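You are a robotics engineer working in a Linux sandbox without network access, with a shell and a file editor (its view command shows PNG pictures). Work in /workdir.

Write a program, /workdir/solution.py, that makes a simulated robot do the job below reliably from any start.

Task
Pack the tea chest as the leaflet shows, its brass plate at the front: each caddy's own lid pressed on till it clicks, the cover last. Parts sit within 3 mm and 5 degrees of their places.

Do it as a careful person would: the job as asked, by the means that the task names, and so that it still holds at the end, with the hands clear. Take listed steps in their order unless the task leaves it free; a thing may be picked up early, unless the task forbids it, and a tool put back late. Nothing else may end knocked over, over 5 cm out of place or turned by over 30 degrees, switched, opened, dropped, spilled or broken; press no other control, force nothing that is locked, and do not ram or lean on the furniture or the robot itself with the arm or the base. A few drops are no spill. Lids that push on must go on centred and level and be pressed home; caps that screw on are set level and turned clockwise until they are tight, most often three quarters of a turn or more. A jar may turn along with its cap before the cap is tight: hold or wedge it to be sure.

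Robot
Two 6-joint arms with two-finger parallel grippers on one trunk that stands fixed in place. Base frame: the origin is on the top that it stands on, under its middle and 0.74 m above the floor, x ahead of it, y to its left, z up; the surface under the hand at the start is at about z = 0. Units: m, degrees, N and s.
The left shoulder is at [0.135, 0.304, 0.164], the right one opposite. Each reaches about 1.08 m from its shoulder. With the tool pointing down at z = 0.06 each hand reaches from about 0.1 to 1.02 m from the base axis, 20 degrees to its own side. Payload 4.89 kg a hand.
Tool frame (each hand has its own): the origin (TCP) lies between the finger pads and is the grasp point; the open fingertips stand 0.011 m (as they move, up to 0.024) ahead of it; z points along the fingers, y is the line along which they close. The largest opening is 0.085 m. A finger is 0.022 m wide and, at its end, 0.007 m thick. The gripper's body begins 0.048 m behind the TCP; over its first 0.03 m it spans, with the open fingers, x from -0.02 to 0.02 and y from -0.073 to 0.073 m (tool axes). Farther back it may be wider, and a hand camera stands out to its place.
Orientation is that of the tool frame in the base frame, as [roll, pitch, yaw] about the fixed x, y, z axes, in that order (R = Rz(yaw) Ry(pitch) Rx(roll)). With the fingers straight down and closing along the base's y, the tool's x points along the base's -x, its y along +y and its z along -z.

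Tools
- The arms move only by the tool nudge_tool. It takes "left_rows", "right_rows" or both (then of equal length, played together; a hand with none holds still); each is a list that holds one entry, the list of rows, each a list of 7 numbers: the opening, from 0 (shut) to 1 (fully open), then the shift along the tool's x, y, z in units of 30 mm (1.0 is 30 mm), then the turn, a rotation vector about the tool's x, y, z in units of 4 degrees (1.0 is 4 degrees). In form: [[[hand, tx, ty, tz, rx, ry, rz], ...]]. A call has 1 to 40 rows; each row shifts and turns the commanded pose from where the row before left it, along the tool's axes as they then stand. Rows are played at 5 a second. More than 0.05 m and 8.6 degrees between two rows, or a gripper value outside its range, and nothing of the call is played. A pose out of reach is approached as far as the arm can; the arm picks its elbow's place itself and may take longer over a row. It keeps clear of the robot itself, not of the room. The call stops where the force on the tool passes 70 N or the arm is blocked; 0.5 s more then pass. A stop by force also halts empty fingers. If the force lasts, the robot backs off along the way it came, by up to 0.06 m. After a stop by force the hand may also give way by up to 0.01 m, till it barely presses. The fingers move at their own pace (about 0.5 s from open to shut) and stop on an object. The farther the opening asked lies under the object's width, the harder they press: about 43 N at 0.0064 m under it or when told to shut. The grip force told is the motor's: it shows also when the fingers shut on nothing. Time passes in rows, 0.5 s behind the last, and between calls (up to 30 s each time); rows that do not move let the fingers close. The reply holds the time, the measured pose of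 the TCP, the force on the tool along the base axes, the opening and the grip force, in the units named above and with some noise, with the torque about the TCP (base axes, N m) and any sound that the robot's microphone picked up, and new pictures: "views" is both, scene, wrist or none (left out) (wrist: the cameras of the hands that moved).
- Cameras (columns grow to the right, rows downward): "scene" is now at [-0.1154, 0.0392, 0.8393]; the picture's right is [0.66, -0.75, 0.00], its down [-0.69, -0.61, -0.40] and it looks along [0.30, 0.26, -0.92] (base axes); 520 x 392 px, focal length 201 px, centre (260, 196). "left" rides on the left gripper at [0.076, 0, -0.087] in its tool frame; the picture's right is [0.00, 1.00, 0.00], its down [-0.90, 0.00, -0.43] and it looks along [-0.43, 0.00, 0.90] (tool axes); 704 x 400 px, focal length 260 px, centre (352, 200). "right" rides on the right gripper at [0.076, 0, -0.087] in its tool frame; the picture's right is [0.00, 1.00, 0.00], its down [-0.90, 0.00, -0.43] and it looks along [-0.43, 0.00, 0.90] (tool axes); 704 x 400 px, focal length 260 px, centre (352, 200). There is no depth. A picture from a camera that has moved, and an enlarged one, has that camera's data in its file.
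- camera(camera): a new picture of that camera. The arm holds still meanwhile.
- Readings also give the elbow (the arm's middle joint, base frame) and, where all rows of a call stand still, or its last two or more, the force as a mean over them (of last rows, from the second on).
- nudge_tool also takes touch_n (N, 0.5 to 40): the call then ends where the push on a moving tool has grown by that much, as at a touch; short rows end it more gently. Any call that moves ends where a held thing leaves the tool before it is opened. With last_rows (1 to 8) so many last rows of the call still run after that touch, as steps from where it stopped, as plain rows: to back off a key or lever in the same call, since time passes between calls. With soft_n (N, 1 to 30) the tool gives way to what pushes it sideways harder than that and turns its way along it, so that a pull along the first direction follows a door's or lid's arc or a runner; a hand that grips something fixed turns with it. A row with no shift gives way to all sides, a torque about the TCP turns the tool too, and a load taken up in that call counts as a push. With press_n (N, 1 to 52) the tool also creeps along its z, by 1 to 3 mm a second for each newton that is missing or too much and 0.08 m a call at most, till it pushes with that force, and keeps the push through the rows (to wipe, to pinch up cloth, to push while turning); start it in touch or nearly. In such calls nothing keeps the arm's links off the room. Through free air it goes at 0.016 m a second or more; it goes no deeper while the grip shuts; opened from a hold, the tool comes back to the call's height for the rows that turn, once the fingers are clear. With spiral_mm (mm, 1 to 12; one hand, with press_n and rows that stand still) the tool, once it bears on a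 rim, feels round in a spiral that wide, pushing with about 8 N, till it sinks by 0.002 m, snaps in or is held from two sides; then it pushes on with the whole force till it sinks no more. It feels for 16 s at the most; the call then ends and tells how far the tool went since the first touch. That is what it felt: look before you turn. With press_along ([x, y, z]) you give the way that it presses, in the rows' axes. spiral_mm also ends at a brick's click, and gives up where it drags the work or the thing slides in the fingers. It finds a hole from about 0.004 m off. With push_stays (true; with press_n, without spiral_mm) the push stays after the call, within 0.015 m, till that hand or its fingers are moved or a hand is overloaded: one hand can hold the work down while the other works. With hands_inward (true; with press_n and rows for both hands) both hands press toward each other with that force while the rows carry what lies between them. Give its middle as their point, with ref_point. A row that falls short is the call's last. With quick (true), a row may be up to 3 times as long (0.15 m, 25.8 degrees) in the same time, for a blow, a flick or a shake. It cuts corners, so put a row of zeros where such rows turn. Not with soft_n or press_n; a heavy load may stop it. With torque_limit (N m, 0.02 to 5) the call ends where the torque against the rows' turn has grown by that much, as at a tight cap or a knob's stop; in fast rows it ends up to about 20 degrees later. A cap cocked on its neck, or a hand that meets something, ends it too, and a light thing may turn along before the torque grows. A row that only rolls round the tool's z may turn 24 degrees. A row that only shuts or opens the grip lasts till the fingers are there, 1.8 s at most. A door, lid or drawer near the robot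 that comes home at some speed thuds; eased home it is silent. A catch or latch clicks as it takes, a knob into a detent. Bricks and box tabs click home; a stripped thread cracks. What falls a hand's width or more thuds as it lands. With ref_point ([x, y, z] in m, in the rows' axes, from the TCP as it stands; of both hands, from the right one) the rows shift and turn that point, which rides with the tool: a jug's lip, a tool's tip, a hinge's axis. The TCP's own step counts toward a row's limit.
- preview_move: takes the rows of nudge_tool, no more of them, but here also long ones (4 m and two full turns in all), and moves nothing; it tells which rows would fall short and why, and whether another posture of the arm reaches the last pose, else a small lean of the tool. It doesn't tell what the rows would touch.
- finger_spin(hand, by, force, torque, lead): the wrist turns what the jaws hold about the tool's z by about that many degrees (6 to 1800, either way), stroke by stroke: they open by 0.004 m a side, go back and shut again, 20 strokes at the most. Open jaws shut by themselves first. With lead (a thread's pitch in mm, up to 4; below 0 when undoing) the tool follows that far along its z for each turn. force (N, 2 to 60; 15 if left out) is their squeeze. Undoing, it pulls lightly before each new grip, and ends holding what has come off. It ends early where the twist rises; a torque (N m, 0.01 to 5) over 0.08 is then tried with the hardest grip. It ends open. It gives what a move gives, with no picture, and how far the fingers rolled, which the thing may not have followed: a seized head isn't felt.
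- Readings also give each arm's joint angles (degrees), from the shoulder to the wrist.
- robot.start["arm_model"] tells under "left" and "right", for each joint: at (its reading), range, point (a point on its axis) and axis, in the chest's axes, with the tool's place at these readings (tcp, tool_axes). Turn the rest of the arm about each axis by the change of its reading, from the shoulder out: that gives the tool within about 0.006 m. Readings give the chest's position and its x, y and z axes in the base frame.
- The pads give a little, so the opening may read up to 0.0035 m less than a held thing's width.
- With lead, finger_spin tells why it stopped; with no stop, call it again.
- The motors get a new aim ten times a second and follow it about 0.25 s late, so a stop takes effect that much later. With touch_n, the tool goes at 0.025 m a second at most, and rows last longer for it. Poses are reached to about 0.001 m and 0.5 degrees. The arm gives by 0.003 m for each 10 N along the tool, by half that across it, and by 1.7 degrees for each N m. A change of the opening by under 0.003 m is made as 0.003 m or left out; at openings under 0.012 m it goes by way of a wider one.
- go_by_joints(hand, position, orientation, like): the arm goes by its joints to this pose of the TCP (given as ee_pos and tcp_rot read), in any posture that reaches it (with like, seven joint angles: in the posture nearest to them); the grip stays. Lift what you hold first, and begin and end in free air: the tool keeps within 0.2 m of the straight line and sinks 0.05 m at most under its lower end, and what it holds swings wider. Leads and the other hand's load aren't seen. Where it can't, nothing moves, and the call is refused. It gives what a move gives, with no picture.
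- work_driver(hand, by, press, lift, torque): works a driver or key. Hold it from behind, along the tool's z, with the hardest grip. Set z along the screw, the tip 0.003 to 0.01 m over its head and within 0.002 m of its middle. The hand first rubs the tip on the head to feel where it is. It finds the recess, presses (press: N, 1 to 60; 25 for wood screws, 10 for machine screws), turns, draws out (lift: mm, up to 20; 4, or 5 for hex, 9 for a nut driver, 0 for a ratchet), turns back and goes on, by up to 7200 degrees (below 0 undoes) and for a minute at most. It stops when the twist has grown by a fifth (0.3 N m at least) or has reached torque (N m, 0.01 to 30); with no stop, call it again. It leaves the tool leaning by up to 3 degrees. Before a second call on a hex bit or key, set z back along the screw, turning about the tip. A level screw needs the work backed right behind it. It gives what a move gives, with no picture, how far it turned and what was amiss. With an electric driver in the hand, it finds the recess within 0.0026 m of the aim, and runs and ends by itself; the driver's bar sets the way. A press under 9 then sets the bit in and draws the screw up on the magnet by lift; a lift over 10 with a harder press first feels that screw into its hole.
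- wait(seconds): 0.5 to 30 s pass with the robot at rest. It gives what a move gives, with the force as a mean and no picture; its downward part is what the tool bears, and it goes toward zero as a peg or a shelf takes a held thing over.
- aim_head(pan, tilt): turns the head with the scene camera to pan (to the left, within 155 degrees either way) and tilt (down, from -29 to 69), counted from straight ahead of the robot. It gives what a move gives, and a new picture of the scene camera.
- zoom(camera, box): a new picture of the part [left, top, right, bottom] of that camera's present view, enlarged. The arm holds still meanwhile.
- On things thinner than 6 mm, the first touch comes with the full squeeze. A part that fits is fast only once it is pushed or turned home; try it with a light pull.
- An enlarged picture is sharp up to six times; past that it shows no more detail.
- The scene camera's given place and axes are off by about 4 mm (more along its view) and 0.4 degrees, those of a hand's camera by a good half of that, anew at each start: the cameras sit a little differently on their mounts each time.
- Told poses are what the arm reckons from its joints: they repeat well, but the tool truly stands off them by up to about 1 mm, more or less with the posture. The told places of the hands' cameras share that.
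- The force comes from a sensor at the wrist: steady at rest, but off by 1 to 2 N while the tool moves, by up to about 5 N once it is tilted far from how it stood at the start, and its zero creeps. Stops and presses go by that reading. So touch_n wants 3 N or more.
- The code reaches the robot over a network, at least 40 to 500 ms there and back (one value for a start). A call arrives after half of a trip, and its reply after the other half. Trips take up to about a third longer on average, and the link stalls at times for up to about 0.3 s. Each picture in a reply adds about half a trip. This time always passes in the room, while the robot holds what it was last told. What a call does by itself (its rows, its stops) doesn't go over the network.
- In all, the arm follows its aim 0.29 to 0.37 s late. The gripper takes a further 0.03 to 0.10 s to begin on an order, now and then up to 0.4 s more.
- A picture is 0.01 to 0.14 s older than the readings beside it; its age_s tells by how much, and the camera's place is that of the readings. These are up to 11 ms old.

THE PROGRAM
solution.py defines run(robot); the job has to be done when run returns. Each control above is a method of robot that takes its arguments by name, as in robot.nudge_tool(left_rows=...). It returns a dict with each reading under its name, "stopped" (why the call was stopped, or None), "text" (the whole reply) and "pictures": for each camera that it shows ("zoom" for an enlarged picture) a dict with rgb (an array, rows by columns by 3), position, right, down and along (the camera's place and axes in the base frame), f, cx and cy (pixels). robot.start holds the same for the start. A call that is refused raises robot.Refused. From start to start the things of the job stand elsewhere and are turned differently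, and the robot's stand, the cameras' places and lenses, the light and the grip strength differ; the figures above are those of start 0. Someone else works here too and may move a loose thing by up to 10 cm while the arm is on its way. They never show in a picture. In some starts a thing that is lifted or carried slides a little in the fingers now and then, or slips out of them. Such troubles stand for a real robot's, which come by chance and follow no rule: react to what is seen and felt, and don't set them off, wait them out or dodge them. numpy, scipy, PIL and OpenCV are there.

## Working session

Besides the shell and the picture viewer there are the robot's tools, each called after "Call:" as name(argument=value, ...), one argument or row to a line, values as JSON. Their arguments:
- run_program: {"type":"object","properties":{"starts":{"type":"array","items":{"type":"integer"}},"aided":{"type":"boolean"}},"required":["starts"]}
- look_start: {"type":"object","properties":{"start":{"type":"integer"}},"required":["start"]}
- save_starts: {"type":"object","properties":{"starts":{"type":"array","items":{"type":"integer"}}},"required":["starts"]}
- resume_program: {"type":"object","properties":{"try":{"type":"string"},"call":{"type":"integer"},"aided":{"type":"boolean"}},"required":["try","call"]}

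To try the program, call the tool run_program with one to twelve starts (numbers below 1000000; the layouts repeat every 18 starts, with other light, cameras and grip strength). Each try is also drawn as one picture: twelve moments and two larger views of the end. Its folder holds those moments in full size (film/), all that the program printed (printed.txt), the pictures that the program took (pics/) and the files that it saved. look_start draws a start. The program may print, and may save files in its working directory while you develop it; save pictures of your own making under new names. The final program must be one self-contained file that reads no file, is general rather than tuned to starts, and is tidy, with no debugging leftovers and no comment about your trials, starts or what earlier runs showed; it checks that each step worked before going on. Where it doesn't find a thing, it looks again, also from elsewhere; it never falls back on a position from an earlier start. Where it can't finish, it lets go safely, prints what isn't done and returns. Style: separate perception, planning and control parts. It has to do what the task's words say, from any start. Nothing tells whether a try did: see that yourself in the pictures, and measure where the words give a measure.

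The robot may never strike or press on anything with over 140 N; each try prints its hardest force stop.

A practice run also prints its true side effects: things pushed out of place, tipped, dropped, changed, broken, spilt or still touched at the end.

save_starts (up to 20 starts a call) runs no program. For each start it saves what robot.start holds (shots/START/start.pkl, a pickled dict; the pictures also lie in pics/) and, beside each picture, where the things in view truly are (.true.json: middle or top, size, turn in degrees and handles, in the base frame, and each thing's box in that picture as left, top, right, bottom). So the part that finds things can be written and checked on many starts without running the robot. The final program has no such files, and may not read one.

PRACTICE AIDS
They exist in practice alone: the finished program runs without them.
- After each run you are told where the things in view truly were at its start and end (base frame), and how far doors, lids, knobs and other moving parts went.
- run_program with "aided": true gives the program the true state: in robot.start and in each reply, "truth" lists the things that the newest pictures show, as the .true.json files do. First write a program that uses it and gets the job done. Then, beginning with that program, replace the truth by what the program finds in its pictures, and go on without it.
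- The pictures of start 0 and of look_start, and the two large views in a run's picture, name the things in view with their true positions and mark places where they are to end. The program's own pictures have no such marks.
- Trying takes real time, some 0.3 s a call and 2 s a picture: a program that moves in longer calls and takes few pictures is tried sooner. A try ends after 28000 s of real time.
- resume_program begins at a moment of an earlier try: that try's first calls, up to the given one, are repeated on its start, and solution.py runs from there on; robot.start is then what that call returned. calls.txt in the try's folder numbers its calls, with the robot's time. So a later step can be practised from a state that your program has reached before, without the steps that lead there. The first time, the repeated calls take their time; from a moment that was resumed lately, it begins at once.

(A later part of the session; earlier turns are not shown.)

View /workdir/pics/a.png

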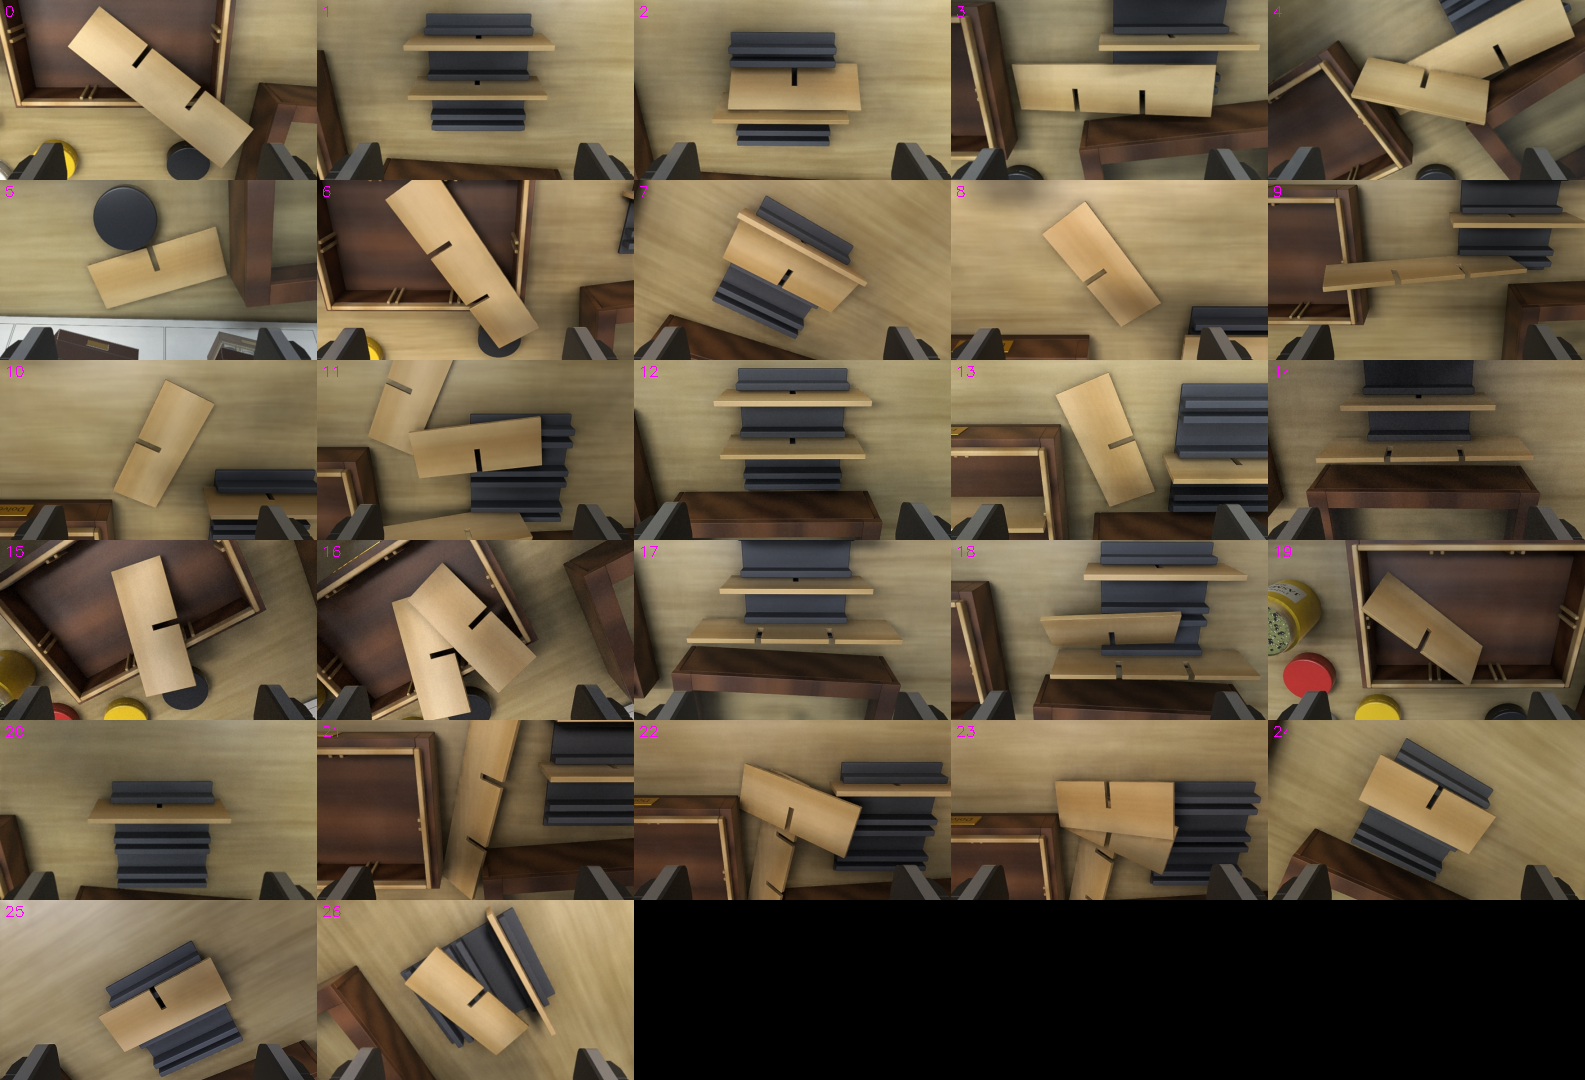

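```bash
cd /workdir; wc -l src/*.py; cat src/00*.py src/10_geometry.py src/20_shapes.py src/30_kit.py
```

```text
   20 src/00_header.py
   72 src/10_geometry.py
  105 src/20_shapes.py
   96 src/30_kit.py
  202 src/40_perception.py
  244 src/45_finding.py
  258 src/50_planning.py
  229 src/60_control.py
  466 src/70_job.py
 1692 total
"""Pack the tea chest as its leaflet shows: dividers, caddies, lids, cover.

The parts of this file: geometry, shapes, the kit, perception, planning, control, the job.
Lengths are in metres, angles in degrees and forces in newtons. A pose is a 4 x 4 matrix in
the base frame. A thing's own origin is the middle of its foot, and its front faces its own -x.
"""
from dataclasses import dataclass, field, replace
from functools import cached_property, lru_cache
from itertools import combinations, islice, product

import cv2
import numpy as np
from numpy.linalg import inv, norm
from scipy.fft import fft2, ifft2
from scipy.ndimage import maximum_filter, maximum_filter1d, uniform_filter1d
from scipy.optimize import least_squares, linear_sum_assignment
from scipy.spatial.transform import Rotation

MM = 0.001
FINGERS_DOWN = np.diag([-1.0, 1.0, -1.0])


# ---------------------------------------------------------------- geometry

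def turn(axis, degrees):
    """Rotation matrix about 'x', 'y' or 'z'."""
    return Rotation.from_euler(axis, degrees, degrees=True).as_matrix()


def pose(position=(0, 0, 0), axes=None):
    """A 4 x 4 pose from a position and a rotation matrix."""
    T = np.eye(4)
    T[:3, 3] = position
    if axes is not None:
        T[:3, :3] = axes
    return T


def upright(x, y, z=0.0, yaw=0.0):
    """The pose of a thing that stands level."""
    return pose((x, y, z), turn("z", yaw))


def hand_pose(position, yaw, pitch=0.0):
    """Fingers down, turned by yaw (0: camera toward the robot), leaning about the closing line."""
    return pose(position, turn("z", yaw) @ FINGERS_DOWN @ turn("y", pitch))


def shifted(T, dx=0.0, dy=0.0, dz=0.0):
    """The pose moved along the base axes."""
    return pose(T[:3, 3] + (dx, dy, dz), T[:3, :3])


def at_height(T, z):
    return shifted(T, dz=z - T[2, 3])


def apply(T, points):
    return np.asarray(points, float) @ T[:3, :3].T + T[:3, 3]


def twist(v):
    """The pose for a shift (m) and a rotation vector (rad), given as six numbers."""
    return pose(v[:3], Rotation.from_rotvec(v[3:]).as_matrix())


def rotation_vector(axes):
    return Rotation.from_matrix(axes).as_rotvec()


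def wrap(degrees, period=360.0):
    return (degrees + period / 2) % period - period / 2


def yaw_of(T):
    """The turn of a thing or a hand about the vertical, read off its y axis."""
    return float(np.degrees(np.arctan2(-T[0, 1], T[1, 1])))


def tilt_of(T):
    """The angle between a thing's z axis and the vertical."""
    return float(np.degrees(np.arccos(np.clip(T[2, 2], -1, 1))))


def apart(A, B):
    """Level distance between two poses."""
    return float(np.linalg.norm(A[:2, 3] - B[:2, 3]))


def unit(v):
    v = np.asarray(v, float)
    return v / np.maximum(np.linalg.norm(v, axis=-1, keepdims=True), 1e-12)


# ---------------------------------------------------------------- shapes

class Block:
    """A box in a thing's own axes, given in mm.

    shade tells whether it looks lighter (1) or darker (-1) than what lies behind it, 0 if that
    varies, and None if its outline is not to be looked for.
    """

    def __init__(self, x, y, z, shade=None):
        self.low, self.high = np.sort(np.array([x, y, z], float), axis=1).T * MM
        self.shade = shade

    def corners(self):
        return np.array(list(product(*zip(self.low, self.high))))

    def wireframe(self):
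        """Points along the edges."""
        return np.vstack([np.linspace(a, b, 2 + int(norm(a - b) / (6 * MM)))
                          for a, b in combinations(self.corners(), 2) if np.count_nonzero(a - b) == 1])

    def distance(self, points):
        beyond = np.maximum(self.low - points, points - self.high)
        return norm(np.maximum(beyond, 0), axis=-1) + np.minimum(beyond.max(axis=-1), 0)

    def hides(self, eye, points):
        rays = points - eye + 1e-12
        a, b = (self.low + SKIN - eye) / rays, (self.high - SKIN - eye) / rays
        enter, leave = np.minimum(a, b).max(axis=1), np.maximum(a, b).min(axis=1)
        return (enter < leave) & (enter < 1) & (leave > 0)

    def outline(self, eye):
        """Points on the silhouette, its direction there, and the direction toward the inside."""
        ends, faces = (self.low, self.high), (eye < self.low, eye > self.high)
        for along, i, j in product(range(3), (0, 1), (0, 1)):
            a, b = (along + 1) % 3, (along + 2) % 3
            if faces[i][a] == faces[j][b]:
                continue
            length = self.high[along] - self.low[along]
            count = max(2, round(length / EDGE_STEP))
            points, direction, inward = np.zeros((3, count, 3))
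            points[:, along] = self.low[along] + length * (np.arange(count) + 0.5) / count
            points[:, a], points[:, b] = ends[i][a], ends[j][b]
            direction[:, along] = 1
            inward[:, a], inward[:, b] = 1 - 2 * i, 1 - 2 * j
            yield points, direction, inward


class Drum:
    """A cylinder round a thing's own z axis, given in mm."""

    def __init__(self, radius, z, shade=None):
        self.radius, self.bottom, self.top = radius * MM, z[0] * MM, z[1] * MM
        self.shade = shade

    def corners(self):
        return np.vstack([ring(self.radius, z, 12) for z in (self.bottom, self.top)])

    def wireframe(self):
        return self.corners()

    def distance(self, points):
        beyond = np.stack([norm(points[..., :2], axis=-1) - self.radius,
                           np.maximum(self.bottom - points[..., 2], points[..., 2] - self.top)], -1)
        return norm(np.maximum(beyond, 0), axis=-1) + np.minimum(beyond.max(axis=-1), 0)

    def hides(self, eye, points):
        rays = points - eye + 1e-12
        a, b = [(z - eye[2]) / rays[:, 2] for z in (self.bottom + SKIN, self.top - SKIN)]
        enter, leave = np.maximum(np.minimum(a, b), 0), np.minimum(np.maximum(a, b), 1)
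        nearest = np.clip(-(rays[:, :2] @ eye[:2]) / (rays[:, :2] ** 2).sum(axis=1), enter, leave)
        passing = norm(eye[:2] + nearest[:, None] * rays[:, :2], axis=1)
        return (enter < leave) & (passing < self.radius - SKIN)

    def outline(self, eye):
        """Points on the rims and flanks in sight, their direction, and the way toward the inside."""
        outward = ring(1.0, 0.0, 2 * round(np.pi * self.radius / EDGE_STEP))
        near_side = outward @ eye > self.radius
        for z, open_to_eye in ((self.top, eye[2] > self.top), (self.bottom, eye[2] < self.bottom)):
            shown = outward[near_side | open_to_eye]
            yield shown * self.radius + (0, 0, z), np.cross((0, 0, 1), shown), -shown
        if norm(eye[:2]) > self.radius:
            heights = np.arange(self.bottom + EDGE_STEP / 2, self.top, EDGE_STEP)
            for side in (-1, 1):
                angle = np.arctan2(eye[1], eye[0]) + side * np.arccos(self.radius / norm(eye[:2]))
                flank = np.tile((np.cos(angle), np.sin(angle), 0), (len(heights), 1))
                up = np.tile((0.0, 0.0, 1.0), (len(heights), 1))
                yield flank * self.radius + up * heights[:, None], up, -flank


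SKIN = 0.3 * MM         # a solid does not hide what lies this near its surface
EDGE_STEP = 2.5 * MM    # between the points of an outline


def ring(radius, z, count):
    angles = np.arange(count) * 2 * np.pi / count
    return np.column_stack([radius * np.cos(angles), radius * np.sin(angles), np.full(count, z)])


def frame(inner, outer, z, shade=None):
    """The four bars of a rectangular frame, from its half sizes."""
    return ([Block((s * inner[0], s * outer[0]), (-outer[1], outer[1]), z, shade) for s in (-1, 1)]
            + [Block((-outer[0], outer[0]), (s * inner[1], s * outer[1]), z, shade) for s in (-1, 1)])


# ---------------------------------------------------------------- the kit and the hand

@dataclass(frozen=True, eq=False)
class Kind:
    """A sort of thing: the solids it is made of, and further shapes that only give outlines."""
    name: str
    solids: list
    marks: list = field(default_factory=list)

    @cached_property
    def points(self):
        return np.vstack([solid.wireframe() for solid in self.solids])

    @cached_property
    def middle(self):
        return (self.points.min(axis=0) + self.points.max(axis=0)) / 2

    @cached_property
    def radius(self):
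        return norm(self.points - self.middle, axis=1).max()


@dataclass(eq=False)
class Thing:
    kind: Kind
    pose: np.ndarray
    support: float = 0.0            # the share of its outline that a picture bore out
    misfits: np.ndarray = None      # how badly each paint has explained its looks so far

    @property
    def place(self):
        return self.pose[:3, 3]

    @property
    def middle(self):
        return apply(self.pose, self.kind.middle)

    @property
    def points(self):
        return apply(self.pose, self.kind.points)

    def at(self, new_pose):
        return replace(self, pose=new_pose)


CHEST = Kind("chest",
             frame((56, 85), (66, 95), (0, 34)) + frame((56.2, 85.2), (59.8, 88.8), (34, 42), 1)
             + [Block((-66, 66), (-95, 95), (0, 8))],
             [Block((-66, 66), (-95, 95), (0, 34), -1)])
PLATE = Kind("brass plate", [Block((-67, -66), (-24, 24), (10, 24))])       # in the chest's axes
RACK = Kind("rack",
            [Block((-58, 58), (-45, 45), (0, 4), -1)]
            + [Block((x - 3, x + 3), (-45, 45), (4, 18)) for x in (-45.5, -34.5, -5.5, 5.5, 34.5, 45.5)])
LONG = Kind("long divider", [Block((-2, 2), (-84.5, 84.5), (0, 44), 0)],
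            [Block((-2, 2), (y - 2.3, y + 2.3), (44, 44), 0) for y in (-29, 29)])
SHORT = Kind("short divider", [Block((-2, 2), (-55.5, 55.5), (0, 44), 0)])
RACK_SLOTS = (-0.04, 0.0, 0.04)
FULL_RACK = Kind("rack with dividers",
                 RACK.solids + [Block((x / MM - 2, x / MM + 2), (-55.5, 55.5), (4, 48), 0) for x in RACK_SLOTS])
CADDY = Kind("caddy", [Drum(24, (0.5, 50), 0), Drum(21.5, (50, 60))],
             [Drum(21.5, (50, 50), 0), Drum(20.8, (60, 60), 0)])
LID = Kind("lid", [Drum(24, (0, 14.5), 0)])
COVER = Kind("cover",
             frame((61, 90), (66, 95), (0, 51)) + frame((50, 79), (66, 95), (47, 51))
             + [Drum(10.6, (60, 72.5), 0)],
             [Block((-66, 66), (-95, 95), (0, 51), -1)] + frame((50, 79), (66, 95), (51, 51), 0))
ROUND, DIVIDERS = (CADDY, LID), (LONG, SHORT)


def fingertip_reach(gap):
    """How far the fingertips stand ahead of the TCP at an opening."""
    return np.sqrt(0.057 ** 2 - (gap / 2 - 0.005) ** 2) - 0.033


@lru_cache
def hand_kind(gap):
    """The gripper and its camera in the tool's axes, at an opening."""
    inner, tip = gap / 2 / MM, fingertip_reach(gap) / MM
    solids = [Block((-38, 38), (-45, 45), (-150, -60)), Block((-20, 20), (-45, 45), (-78, -48)),
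              Block((38, 95), (-25, 25), (-125, -97))]
    for s in (-1, 1):
        solids += [Block((-11, 11), (s * inner, s * (inner + 7.5)), (tip - 38, tip)),
                   Block((-7.5, 7.5), (s * inner, s * (inner + 13.5)), (tip - 38, tip - 4)),
                   Block((-14, 14), (s * inner, s * (inner + 30)), (tip - 58, tip - 38)),
                   Block((-20, 20), (s * min(inner, 20), s * 73), (-78, tip - 58))]
    return Kind("hand", solids)


def hand_at(tool_pose, gap):
    return Thing(hand_kind(round(float(gap), 3)), tool_pose)


# An arm's foot and the shoulder that swings round it, which lies along the own x axis.
SHOULDER = Kind("shoulder", [Drum(76, (0, 232)), Block((0, 205), (-62, 62), (100, 228))])
```

```bash
cd /workdir; cat src/40_perception.py
```

```text
# ---------------------------------------------------------------- perception: pictures

class View:
    """One picture and the camera that took it."""

    def __init__(self, picture, hand, mount_error):
        axes = np.column_stack([picture["right"], picture["down"], picture["along"]])
        self.told_pose = pose(picture["position"], Rotation.from_matrix(axes).as_matrix())
        self.pose = self.told_pose @ twist(mount_error)
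        self.hand = hand
        self.f = picture["f"]
        self.centre = np.array([picture["cx"], picture["cy"]]) - 0.5
        self.size = np.array(picture["rgb"].shape[1::-1])
        self.image = cv2.GaussianBlur(picture["rgb"].astype(np.float32), (0, 0), 0.8)
        self.contrast = contrast_of(self.image)
        self.table_colour = np.median(self.image[::4, ::4], axis=(0, 1))

    @property
    def eye(self):
        return self.pose[:3, 3]

    def project(self, points, camera=None):
        seen = apply(inv(self.pose if camera is None else camera), points)
        return seen[..., :2] / np.maximum(seen[..., 2:], 1e-3) * self.f + self.centre

    def frames(self, points):
        pixels = self.project(points)
        return ((pixels > 2) & (pixels < self.size - 3)).all(axis=-1)

    def shows(self, points, things=()):
        """Which points lie in the picture with neither the hand nor these things before them."""
        shown = self.frames(points)
        for thing in (self.hand, *things):
            into_own = inv(thing.pose)
            eye, own = apply(into_own, self.eye), apply(into_own, points)
            for solid in thing.kind.solids:
                shown &= ~solid.hides(eye, own)
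        return shown

    def colours(self, points):
        return sample(self.image, self.project(points))


def sample(image, pixels):
    """The image at these pixels, which may be a list or a grid."""
    grid = pixels.reshape(-1, pixels.shape[-2], 2).astype(np.float32)
    values = cv2.remap(image, grid, None, cv2.INTER_LINEAR, borderMode=cv2.BORDER_REPLICATE)
    return values.reshape(*pixels.shape[:-1], -1)


def contrast_of(image):
    """Each colour's slope along the columns and along the rows, relative to its brightness."""
    brightness = cv2.GaussianBlur(image, (0, 0), 4) + 20
    return [cv2.Sobel(image, cv2.CV_32F, dx, 1 - dx, scale=1 / 8) / brightness for dx in (1, 0)]


# ---------------------------------------------------------------- perception: fitting outlines

FAINT_EDGE = 0.012      # contrast per pixel of an edge that counts by half


class Outline:
    """A thing's visible outline, and the picture's edges within some reach across it."""

    def __init__(self, view, thing, others, reach):
        self.view = view
        eye = apply(inv(thing.pose), view.eye)
        pieces = [(*piece, np.full(len(piece[0]), shape.shade))
                  for shape in thing.kind.solids + thing.kind.marks if shape.shade is not None
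                  for piece in shape.outline(eye)]
        points, directions, inward, shade = [np.concatenate(column) for column in zip(*pieces)]
        shown = view.shows(apply(thing.pose, points), [thing, *others])
        self.share_shown = shown.mean()
        self.points, shade = points[shown], shade[shown]
        if not shown.any():
            return

        def image_step(steps):
            return view.project(apply(thing.pose, self.points + MM * steps[shown])) - self.pixels

        self.pixels = view.project(apply(thing.pose, self.points))
        along = unit(image_step(directions))
        self.normals = along[:, ::-1] * (1, -1)
        self.normals *= np.where((self.normals * image_step(inward)).sum(axis=1) < 0, -1, 1)[:, None]
        self.pixel_size = norm(apply(thing.pose, self.points) - view.eye, axis=1) / view.f
        self.half = int(np.clip(reach / self.pixel_size.min() + 2, 3, 60))

        spots = self.pixels[:, None] + np.arange(-self.half, self.half + 1)[:, None] * self.normals[:, None]
        slopes = np.mean([[sample(slope, spots + aside * along[:, None]) for slope in view.contrast]
                          for aside in (-1.5, 0, 1.5)], axis=0)
        across, lengthwise = [np.einsum("inkc,ni->nkc", slopes, way) for way in (self.normals, along)]
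        self.strength = np.where(shade[:, None] == 0, norm(across, axis=-1) / np.sqrt(3),
                                 shade[:, None] * across.mean(axis=-1))
        clean = np.maximum(self.strength - 1.5 * norm(lengthwise, axis=-1) / np.sqrt(3), 0)
        crest = self.strength >= maximum_filter1d(self.strength, 3, axis=1)
        self.edges = crest * clean ** 2 / (clean ** 2 + FAINT_EDGE ** 2)
        self.edges[:, [0, -1]] = 0

    def offsets(self, thing_pose, camera=None):
        """How far each point moves across the outline, in pixels, with the thing at another pose."""
        moved = self.view.project(apply(thing_pose, self.points), camera)
        return ((moved - self.pixels) * self.normals).sum(axis=1)

    def nearest_edges(self):
        """For each point the offset of its likeliest edge, and how much that edge counts."""
        steps = np.arange(-self.half, self.half + 1)
        liking = self.edges * np.sqrt(np.abs(self.strength)) * np.exp(-(steps / self.half) ** 2)
        rows, best = np.arange(len(self.points)), np.clip(liking.argmax(axis=1), 1, 2 * self.half - 1)
        before, peak, after = [self.strength[rows, best + k] for k in (-1, 0, 1)]
        between = np.clip((after - before) / (2 * np.maximum(2 * peak - before - after, 1e-6)), -1, 1)
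        return steps[best] + between, self.edges[rows, best]


def looseness(x=0, y=0, z=0, roll=0, pitch=0, yaw=0):
    """How far a pose may be off, in mm and degrees, along and about its own axes."""
    return np.r_[np.array([x, y, z]) * MM, np.radians([roll, pitch, yaw])]


def fit(view, thing, loose, others=(), pivot=None):
    """The thing moved so that its outline lies on the picture's edges, or None if out of sight.

    It moves along and about the axes of the pivot (its own, if none is given).
    """
    pivot = thing.pose if pivot is None else pivot
    in_pivot, free = inv(pivot) @ thing.pose, np.flatnonzero(loose)

    def moved(amounts):
        return pivot @ twist(np.eye(6)[:, free] @ amounts * loose) @ in_pivot

    extent = max(norm(apply(in_pivot, solid.corners()), axis=1).max() for solid in thing.kind.solids)
    outline = Outline(view, thing, others, 2.5 * np.hypot(loose[:3].max(), extent * loose[3:].max()))
    if len(outline.points) < 12:
        return None
    amounts = best_overlay(outline, np.column_stack([outline.offsets(moved(step / 10)) * 10
                                                     for step in np.eye(len(free))]))
    for reach in (1.0 * MM, 0.5 * MM):
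        outline = Outline(view, thing.at(moved(amounts)), others, reach)
        if len(outline.points) < 12:
            return None
        offsets, weights = outline.nearest_edges()
        amounts = least_squares(lambda a: np.r_[weights * (outline.offsets(moved(a)) - offsets), 0.5 * a],
                                amounts, loss="cauchy", f_scale=0.7).x
    misses = np.abs(outline.offsets(moved(amounts)) - offsets)
    agreeing = weights * (misses < 0.8 + 0.4 * MM / outline.pixel_size)
    return replace(thing, pose=moved(amounts), support=float(agreeing.mean()))


def best_of(fitted):
    """The best supported of some fitted things, or None."""
    return max(filter(None, fitted), key=lambda thing: thing.support, default=None)


def fit_held(view, thing, tool):
    """A held thing where it truly sits between the fingers, or None if it is not there.

    It is taken to have slid, or also swung, only if that explains the picture clearly better.
    """
    pads, spin = tool @ pose((0, 0, 0.012)), 1 if thing.kind is COVER else 0
    held, to_beat = None, 0.4
    for freedom in ((1.2, 0.8, 0, 0, 0), (2, 0.8, 2.5, 0, 0), (2, 0.8, 2.5, 0, 2.5)):
        fitted = fit(view, thing, looseness(*freedom, spin), pivot=pads)
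        if fitted and fitted.support > to_beat:
            held, to_beat = fitted, fitted.support + 0.12
    return held


def best_overlay(outline, leverage):
    """The amounts of each free move that put most of an outline on edges, by narrowing trials."""
    chance = np.random.default_rng(0)
    rows, best = np.arange(len(outline.points)), np.zeros(leverage.shape[1])
    typical = np.median(norm(leverage, axis=1))
    for width in (1.0, 0.5, 0.25, 0.12):
        slack = 2 * round(0.15 * width * typical) + 3
        reward = uniform_filter1d(maximum_filter1d(outline.edges, slack, axis=1), 3, axis=1)
        trials = np.vstack([best, best + width * chance.standard_normal((250 * len(best), len(best)))])
        columns = np.clip(np.rint(trials @ leverage.T).astype(int) + outline.half, 0, 2 * outline.half)
        best = trials[np.argmax(reward[rows, columns].mean(axis=1) - 0.004 * (trials ** 2).sum(axis=1))]
    return best


def mount_error_from(views, chest, others):
    """How a hand's camera sits off its told place, from pictures of the chest with the hand turned."""
    loose = np.r_[looseness(2, 2, 2, 0.3, 0.3, 0.3), looseness(10, 10, 0.01, 0.01, 0.01, 3)]
    guesses = [chest.at(shifted(chest.pose, dz=dz * MM)) for dz in range(-6, 10, 3)]
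    fitted = [best_of(fit(view, guess, looseness(4, 4, 1.5, yaw=1.5), others) for guess in guesses) for view in views]
    outlines = [Outline(view, found, others, 0.7 * MM) for view, found in zip(views, fitted)
                if found and found.support > 0.7]
    if len(outlines) < 2:
        return None
    edges = [outline.nearest_edges() for outline in outlines]

    def misses(amounts):
        error, shift = np.split(amounts * loose, 2)
        return np.concatenate([2 * amounts] + [
            weights * (outline.offsets(chest.pose @ twist(shift), outline.view.told_pose @ twist(error))
                       - offsets) for outline, (offsets, weights) in zip(outlines, edges)])

    rough = least_squares(misses, np.zeros(12)).x
    error, shift = np.split(least_squares(misses, rough, loss="soft_l1", f_scale=0.7).x * loose, 2)
    return error, chest.at(chest.pose @ twist(shift))
```

```bash
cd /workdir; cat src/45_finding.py
```

```text
# ---------------------------------------------------------------- perception: finding things

def rectangle(half_x, half_y, middle=0.0):
    """Points round a rectangle and its normals there, as complex numbers, from half sizes in mm."""
    xs, ys = np.arange(-half_x, half_x, 1.0), np.arange(-half_y, half_y, 1.0)
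    points = np.r_[xs + 1j * half_y, xs - 1j * half_y, half_x + 1j * ys, -half_x + 1j * ys]
    return middle + points * MM, np.r_[np.full(2 * len(xs), 1j), np.ones(2 * len(ys))]


def circle(radius):
    normals = np.exp(2j * np.pi * np.arange(160) / 160)
    return normals * radius * MM, normals


# What each kind shows from above: the height of that figure, the figure, and a cell size for it.
TOP_FIGURES = {
    CHEST: (0.042, [rectangle(60, 89)], 2 * MM),
    COVER: (0.051, [rectangle(66, 95), rectangle(50, 79)], 2 * MM),
    FULL_RACK: (0.048, [rectangle(2, 55, x) for x in RACK_SLOTS], 1.5 * MM),
    CADDY: (0.060, [circle(21)], 1.2 * MM),
    LID: (0.015, [circle(24)], 1.2 * MM),
}


def edge_directions(view, z, cell):
    """The picture laid flat at a height: its corner, and each cell's edge at twice its angle."""
    eye = view.eye
    corners = np.array(list(product(*zip((0, 0), view.size))))
    rays = np.column_stack([(corners - view.centre) / view.f, np.ones(4)]) @ view.pose[:3, :3].T
    spread = rays[:, :2] / np.maximum(-rays[:, 2:], 1e-3) * (eye[2] - z)
    low, high = [eye[:2] + np.clip(end, -0.45, 0.45) for end in (spread.min(axis=0), spread.max(axis=0))]
    xs, ys = np.meshgrid(*[np.arange(a, b, cell) for a, b in zip(low, high)], indexing="ij")
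    points = np.stack([xs, ys, np.full_like(xs, z)], axis=-1)
    smooth = cv2.GaussianBlur(view.image, (0, 0), 0.5 * cell * view.f / (eye[2] - z))
    along_y, along_x = contrast_of(sample(smooth, view.project(points)))
    slope = along_x + 1j * along_y
    power = (np.abs(slope) ** 2).mean(axis=-1) + (1.5 * FAINT_EDGE) ** 2
    return low, (slope ** 2).mean(axis=-1) / power * view.frames(points)


def sightings(view, kind, most):
    """The likeliest rough poses of a kind's top figure in a picture."""
    z, figures, cell = TOP_FIGURES[kind]
    points, normals = [np.concatenate(column) for column in zip(*figures)]
    low, directions = edge_directions(view, z, cell)
    shape = [cv2.getOptimalDFTSize(n + int(np.abs(points).max() / cell)) for n in directions.shape]
    spectrum = fft2(directions, shape)
    yaws = [0] if kind in ROUND else np.arange(-90, 90, 3)
    scores = []
    for yaw in yaws:
        spin, stencil = np.exp(1j * np.radians(yaw)), np.zeros(shape, np.complex64)
        cells = np.round(points * spin / cell)
        np.add.at(stencil, (cells.real.astype(int), cells.imag.astype(int)), (normals * spin) ** 2)
        match = ifft2(spectrum * fft2(stencil).conj()).real / len(points)
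        scores.append(match[:directions.shape[0], :directions.shape[1]])
    score, which = np.max(scores, axis=0), np.argmax(scores, axis=0)
    peaks = np.argwhere((score == maximum_filter(score, int(0.03 / cell))) & (score > 0.3))
    peaks = sorted(peaks, key=lambda peak: -score[tuple(peak)])[:most]
    return [Thing(kind, upright(*(low + peak * cell), 0, yaws[which[tuple(peak)]])) for peak in peaks]


def find_all(view, kind, others=()):
    """Every thing of a kind that stands on the table in a picture, the best seen first."""
    loose = looseness(2, 2, yaw=0 if kind in ROUND else 1.5)
    fitted = [fit(view, guess, loose, others) for guess in sightings(view, kind, 14 if kind in ROUND else 3)]
    return sorted((thing for thing in fitted if thing and looks_like(view, thing)),
                  key=lambda thing: -thing.support)


# ---------------------------------------------------------------- perception: looks

# A tint is redness, blueness and lightness, measured against the table's.
TINT_AXES = np.array([[1, -1, 0], [-0.5, -0.5, 1], [0.2, 0.2, 0.2]])
PAINTS = {"red": (0.95, -0.28, -0.22), "green": (-0.86, 0.06, -0.2), "blue": (-0.66, 1.23, -0.15),
          "yellow": (0.05, -1.07, 0.0), "white": (-0.11, 0.32, 0.0), "black": (-0.12, 0.4, -0.52)}
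SHEEN = np.array([-0.03, 0.1, -0.07])       # what any glossy paint fades to
WORST_MISFIT = 0.35
PAINTED_SPOTS = {LID: ring(0.012, 0.015, 24),
                 CADDY: np.vstack([ring(0.0229, 0.05, 96), ring(0.024, 0.047, 48)])}


def tint_of(view, colours):
    return np.log((colours + 10) / (view.table_colour + 10)) @ TINT_AXES.T


def tints(view, thing, points, others=()):
    """The tints at those of a thing's points that are in sight."""
    points = apply(thing.pose, points)
    return tint_of(view, view.colours(points)[view.shows(points, [thing, *others])])


def tint(view, thing, points):
    seen = tints(view, thing, points)
    return np.median(seen, axis=0) if len(seen) else np.full(3, np.nan)


def grain(view, thing, z):
    """How speckled a round thing's top is: tea leaves are, paint is not."""
    rings = [apply(thing.pose, ring(radius * MM, z, 90)) for radius in (9, 11, 13, 15, 17)]
    grey = view.colours(np.array(rings)).mean(axis=-1)
    return np.abs(grey - np.roll(grey, 4, axis=1)).mean() / (grey.mean() + 10)


LEAST_SUPPORT = {CHEST: 0.55, FULL_RACK: 0.6, LONG: 0.5, SHORT: 0.5, CADDY: 0.6, LID: 0.7, COVER: 0.68}


def looks_like(view, thing):
    """Whether a fitted outline also has the looks of its kind."""
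    if thing.support < LEAST_SUPPORT[thing.kind]:
        return False
    if thing.kind is CADDY:
        return grain(view, thing, 0.058) > 0.06
    if thing.kind is LID:
        stands_out = norm(tint(view, thing, PAINTED_SPOTS[LID]) - tint(view, thing, ring(0.034, 0, 36)))
        return grain(view, thing, 0.015) < 0.05 and stands_out > 0.25
    if thing.kind is FULL_RACK:
        plate = [(x, y, 0.004) for x in (-0.053, -0.024, -0.016, 0.016, 0.024, 0.053)
                 for y in np.linspace(-0.035, 0.035, 8)]
        _, blueness, lightness = tints(view, thing, plate).T
        return ((blueness > 0.2) & (lightness < -0.1)).sum() > 0.75 * len(blueness)
    return True


def is_bare(view, spot, radius):
    """Whether a picture shows nothing but table round a spot."""
    points = np.vstack([ring(r, 0, 160) for r in np.arange(0, radius, 2 * MM)]) + spot
    if not view.shows(points).all():
        return False
    slopes = norm([sample(slope, view.project(points)) for slope in view.contrast], axis=0)
    return slopes.mean(axis=-1).max() < 0.055 and np.abs(tint_of(view, view.colours(points))[:, :2]).max() < 0.4


def colour_misfits(view, thing):
    """How badly each paint explains a caddy's or a lid's tint. From afar a thin rim looks faded."""
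    seen = np.minimum(tint(view, thing, PAINTED_SPOTS[thing.kind]), (np.inf, np.inf, 0)) - SHEEN
    paints = np.array(list(PAINTS.values())) - SHEEN
    faintest = 0.2 if norm(view.eye - thing.place) / view.f > 0.6 * MM else 0.8
    strengths = np.clip(paints @ seen / (paints ** 2).sum(axis=1), faintest, 1.1)
    return np.nan_to_num(norm(seen - strengths[:, None] * paints, axis=1), nan=WORST_MISFIT)


def paint_misfit(name, thing):
    return thing.misfits[list(PAINTS).index(name.split()[0])] if thing.kind in ROUND else 0


def shows_plate(view, chest):
    """Whether the chest's front is, at some height, much yellower in its middle than beside it."""
    def blueness(start, z):
        ys = start + np.arange(0, 0.02, 0.002)
        return tint(view, chest, [(-0.0665, y, z) for y in (*ys, *-ys)])[1]

    return any(blueness(0.036, z) - blueness(0, z) > 0.2 for z in np.arange(0.004, 0.032, 0.002))


# The centred lines of print on a label: their height, half their width in degrees, and how much
# each counts. The blank strips lie between and beside them.
PRINT_LINES = ((0.034, 29, 1.0), (0.026, 42, 0.4), (0.0195, 12, 1.0))
BLANK_STRIPS = (0.0375, 0.0305, 0.0222, 0.016)


def label_yaw(view, caddy, others):
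    """The caddy's turn as its label tells it, or None if no print is in sight."""
    toward_eye = np.degrees(np.arctan2(*(view.eye - caddy.place)[1::-1]))
    angles = np.arange(-60, 61)

    def strip(z):
        spots = np.radians(toward_eye + angles)
        return caddy.place + np.column_stack([0.024 * np.cos(spots), 0.024 * np.sin(spots), z + 0 * spots])

    def lightness(z):
        return np.log(np.mean([view.colours(strip(z + dz * MM)) for dz in (-0.5, 0, 0.5)], axis=(0, 2)) + 5)

    blanks = [lightness(z) for z in BLANK_STRIPS]
    middles, score = np.arange(-100, 101), 0
    for (z, half_width, weight), above, below in zip(PRINT_LINES, blanks, blanks[1:]):
        ink = maximum_filter1d((above + below) / 2 - lightness(z), 5) / np.cos(np.radians(angles))
        evidence = (np.clip(ink / 0.08, 0, 1) - 0.5) * view.shows(strip(z), others)
        within = np.clip(half_width + 2 - np.abs(angles - middles[:, None]), -3, 3) / 6 + 0.5
        score = score + weight * within @ (evidence * np.cos(np.radians(angles)))
    return toward_eye + 180 + middles[score.argmax()] if score.max() > 3 else None


# ---------------------------------------------------------------- perception: telling things apart

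class Census:
    """Gathers sightings from picture after picture, and puts the wanted names to them."""
    KINDS = {"chest": CHEST, "rack": FULL_RACK, "cover": COVER, "caddy": CADDY, "lid": LID}

    def __init__(self, names, known):
        self.wanted = {name: self.KINDS[name.split()[-1]] for name in names}
        self.known = known
        self.groups = []

    def add(self, view):
        for kind in set(self.wanted.values()):
            for thing in find_all(view, kind, self.known):
                if any(other.kind is kind and apart(other.pose, thing.pose) < 0.015 for other in self.known):
                    continue
                thing.misfits = colour_misfits(view, thing) if kind in ROUND else np.zeros(len(PAINTS))
                same = [group for group in self.groups
                        if group[0].kind is kind and apart(group[0].pose, thing.pose) < 0.015]
                if not same:
                    self.groups.append([])
                (same or self.groups)[-1].append(thing)

    def identify(self):
        """The best sighting for each name that has a fitting one."""
        def misfit(name, thing, group):
            if thing.kind is not self.wanted[name]:
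                return WORST_MISFIT
            return min(paint_misfit(name, thing) - 0.02 * sum(seen.support for seen in group), WORST_MISFIT)

        names = list(self.wanted)
        things = [replace(max(group, key=lambda seen: seen.support),
                          misfits=np.mean([seen.misfits for seen in group], axis=0)) for group in self.groups]
        costs = np.array([[misfit(name, *pair) for pair in zip(things, self.groups)] for name in names])
        return {names[row]: things[column]
                for row, column in zip(*linear_sum_assignment(costs)) if costs[row, column] < WORST_MISFIT}


def renamed_by_paint(things):
    """The same names and things, paired so that the paints fit best on the whole."""
    names, candidates = list(things), list(things.values())
    _, order = linear_sum_assignment([[paint_misfit(name, thing) for thing in candidates] for name in names])
    return {name: candidates[index] for name, index in zip(names, order)}


def dividers_in_rack(view, others):
    """The rack, its long divider, and the short ones from the nearer on; None if they are not all seen."""
    for full in find_all(view, FULL_RACK, others)[:1]:
        rack = Thing(RACK, full.pose)
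        slots = [full.pose @ upright(x, 0, 0.004) for x in RACK_SLOTS]
        choices = []
        for long_slot in slots:
            in_order = sorted(slots, key=lambda slot: apart(slot, long_slot))
            guesses = [Thing(kind, slot) for kind, slot in zip((LONG, SHORT, SHORT), in_order)]
            choices.append([fit(view, guess, looseness(1, 3), [*others, rack, *(g for g in guesses if g is not guess)])
                            for guess in guesses])
        whole = [dividers for dividers in choices if all(dividers)]
        if whole:
            return rack, *max(whole, key=lambda dividers: sum(divider.support for divider in dividers))
    return None
```

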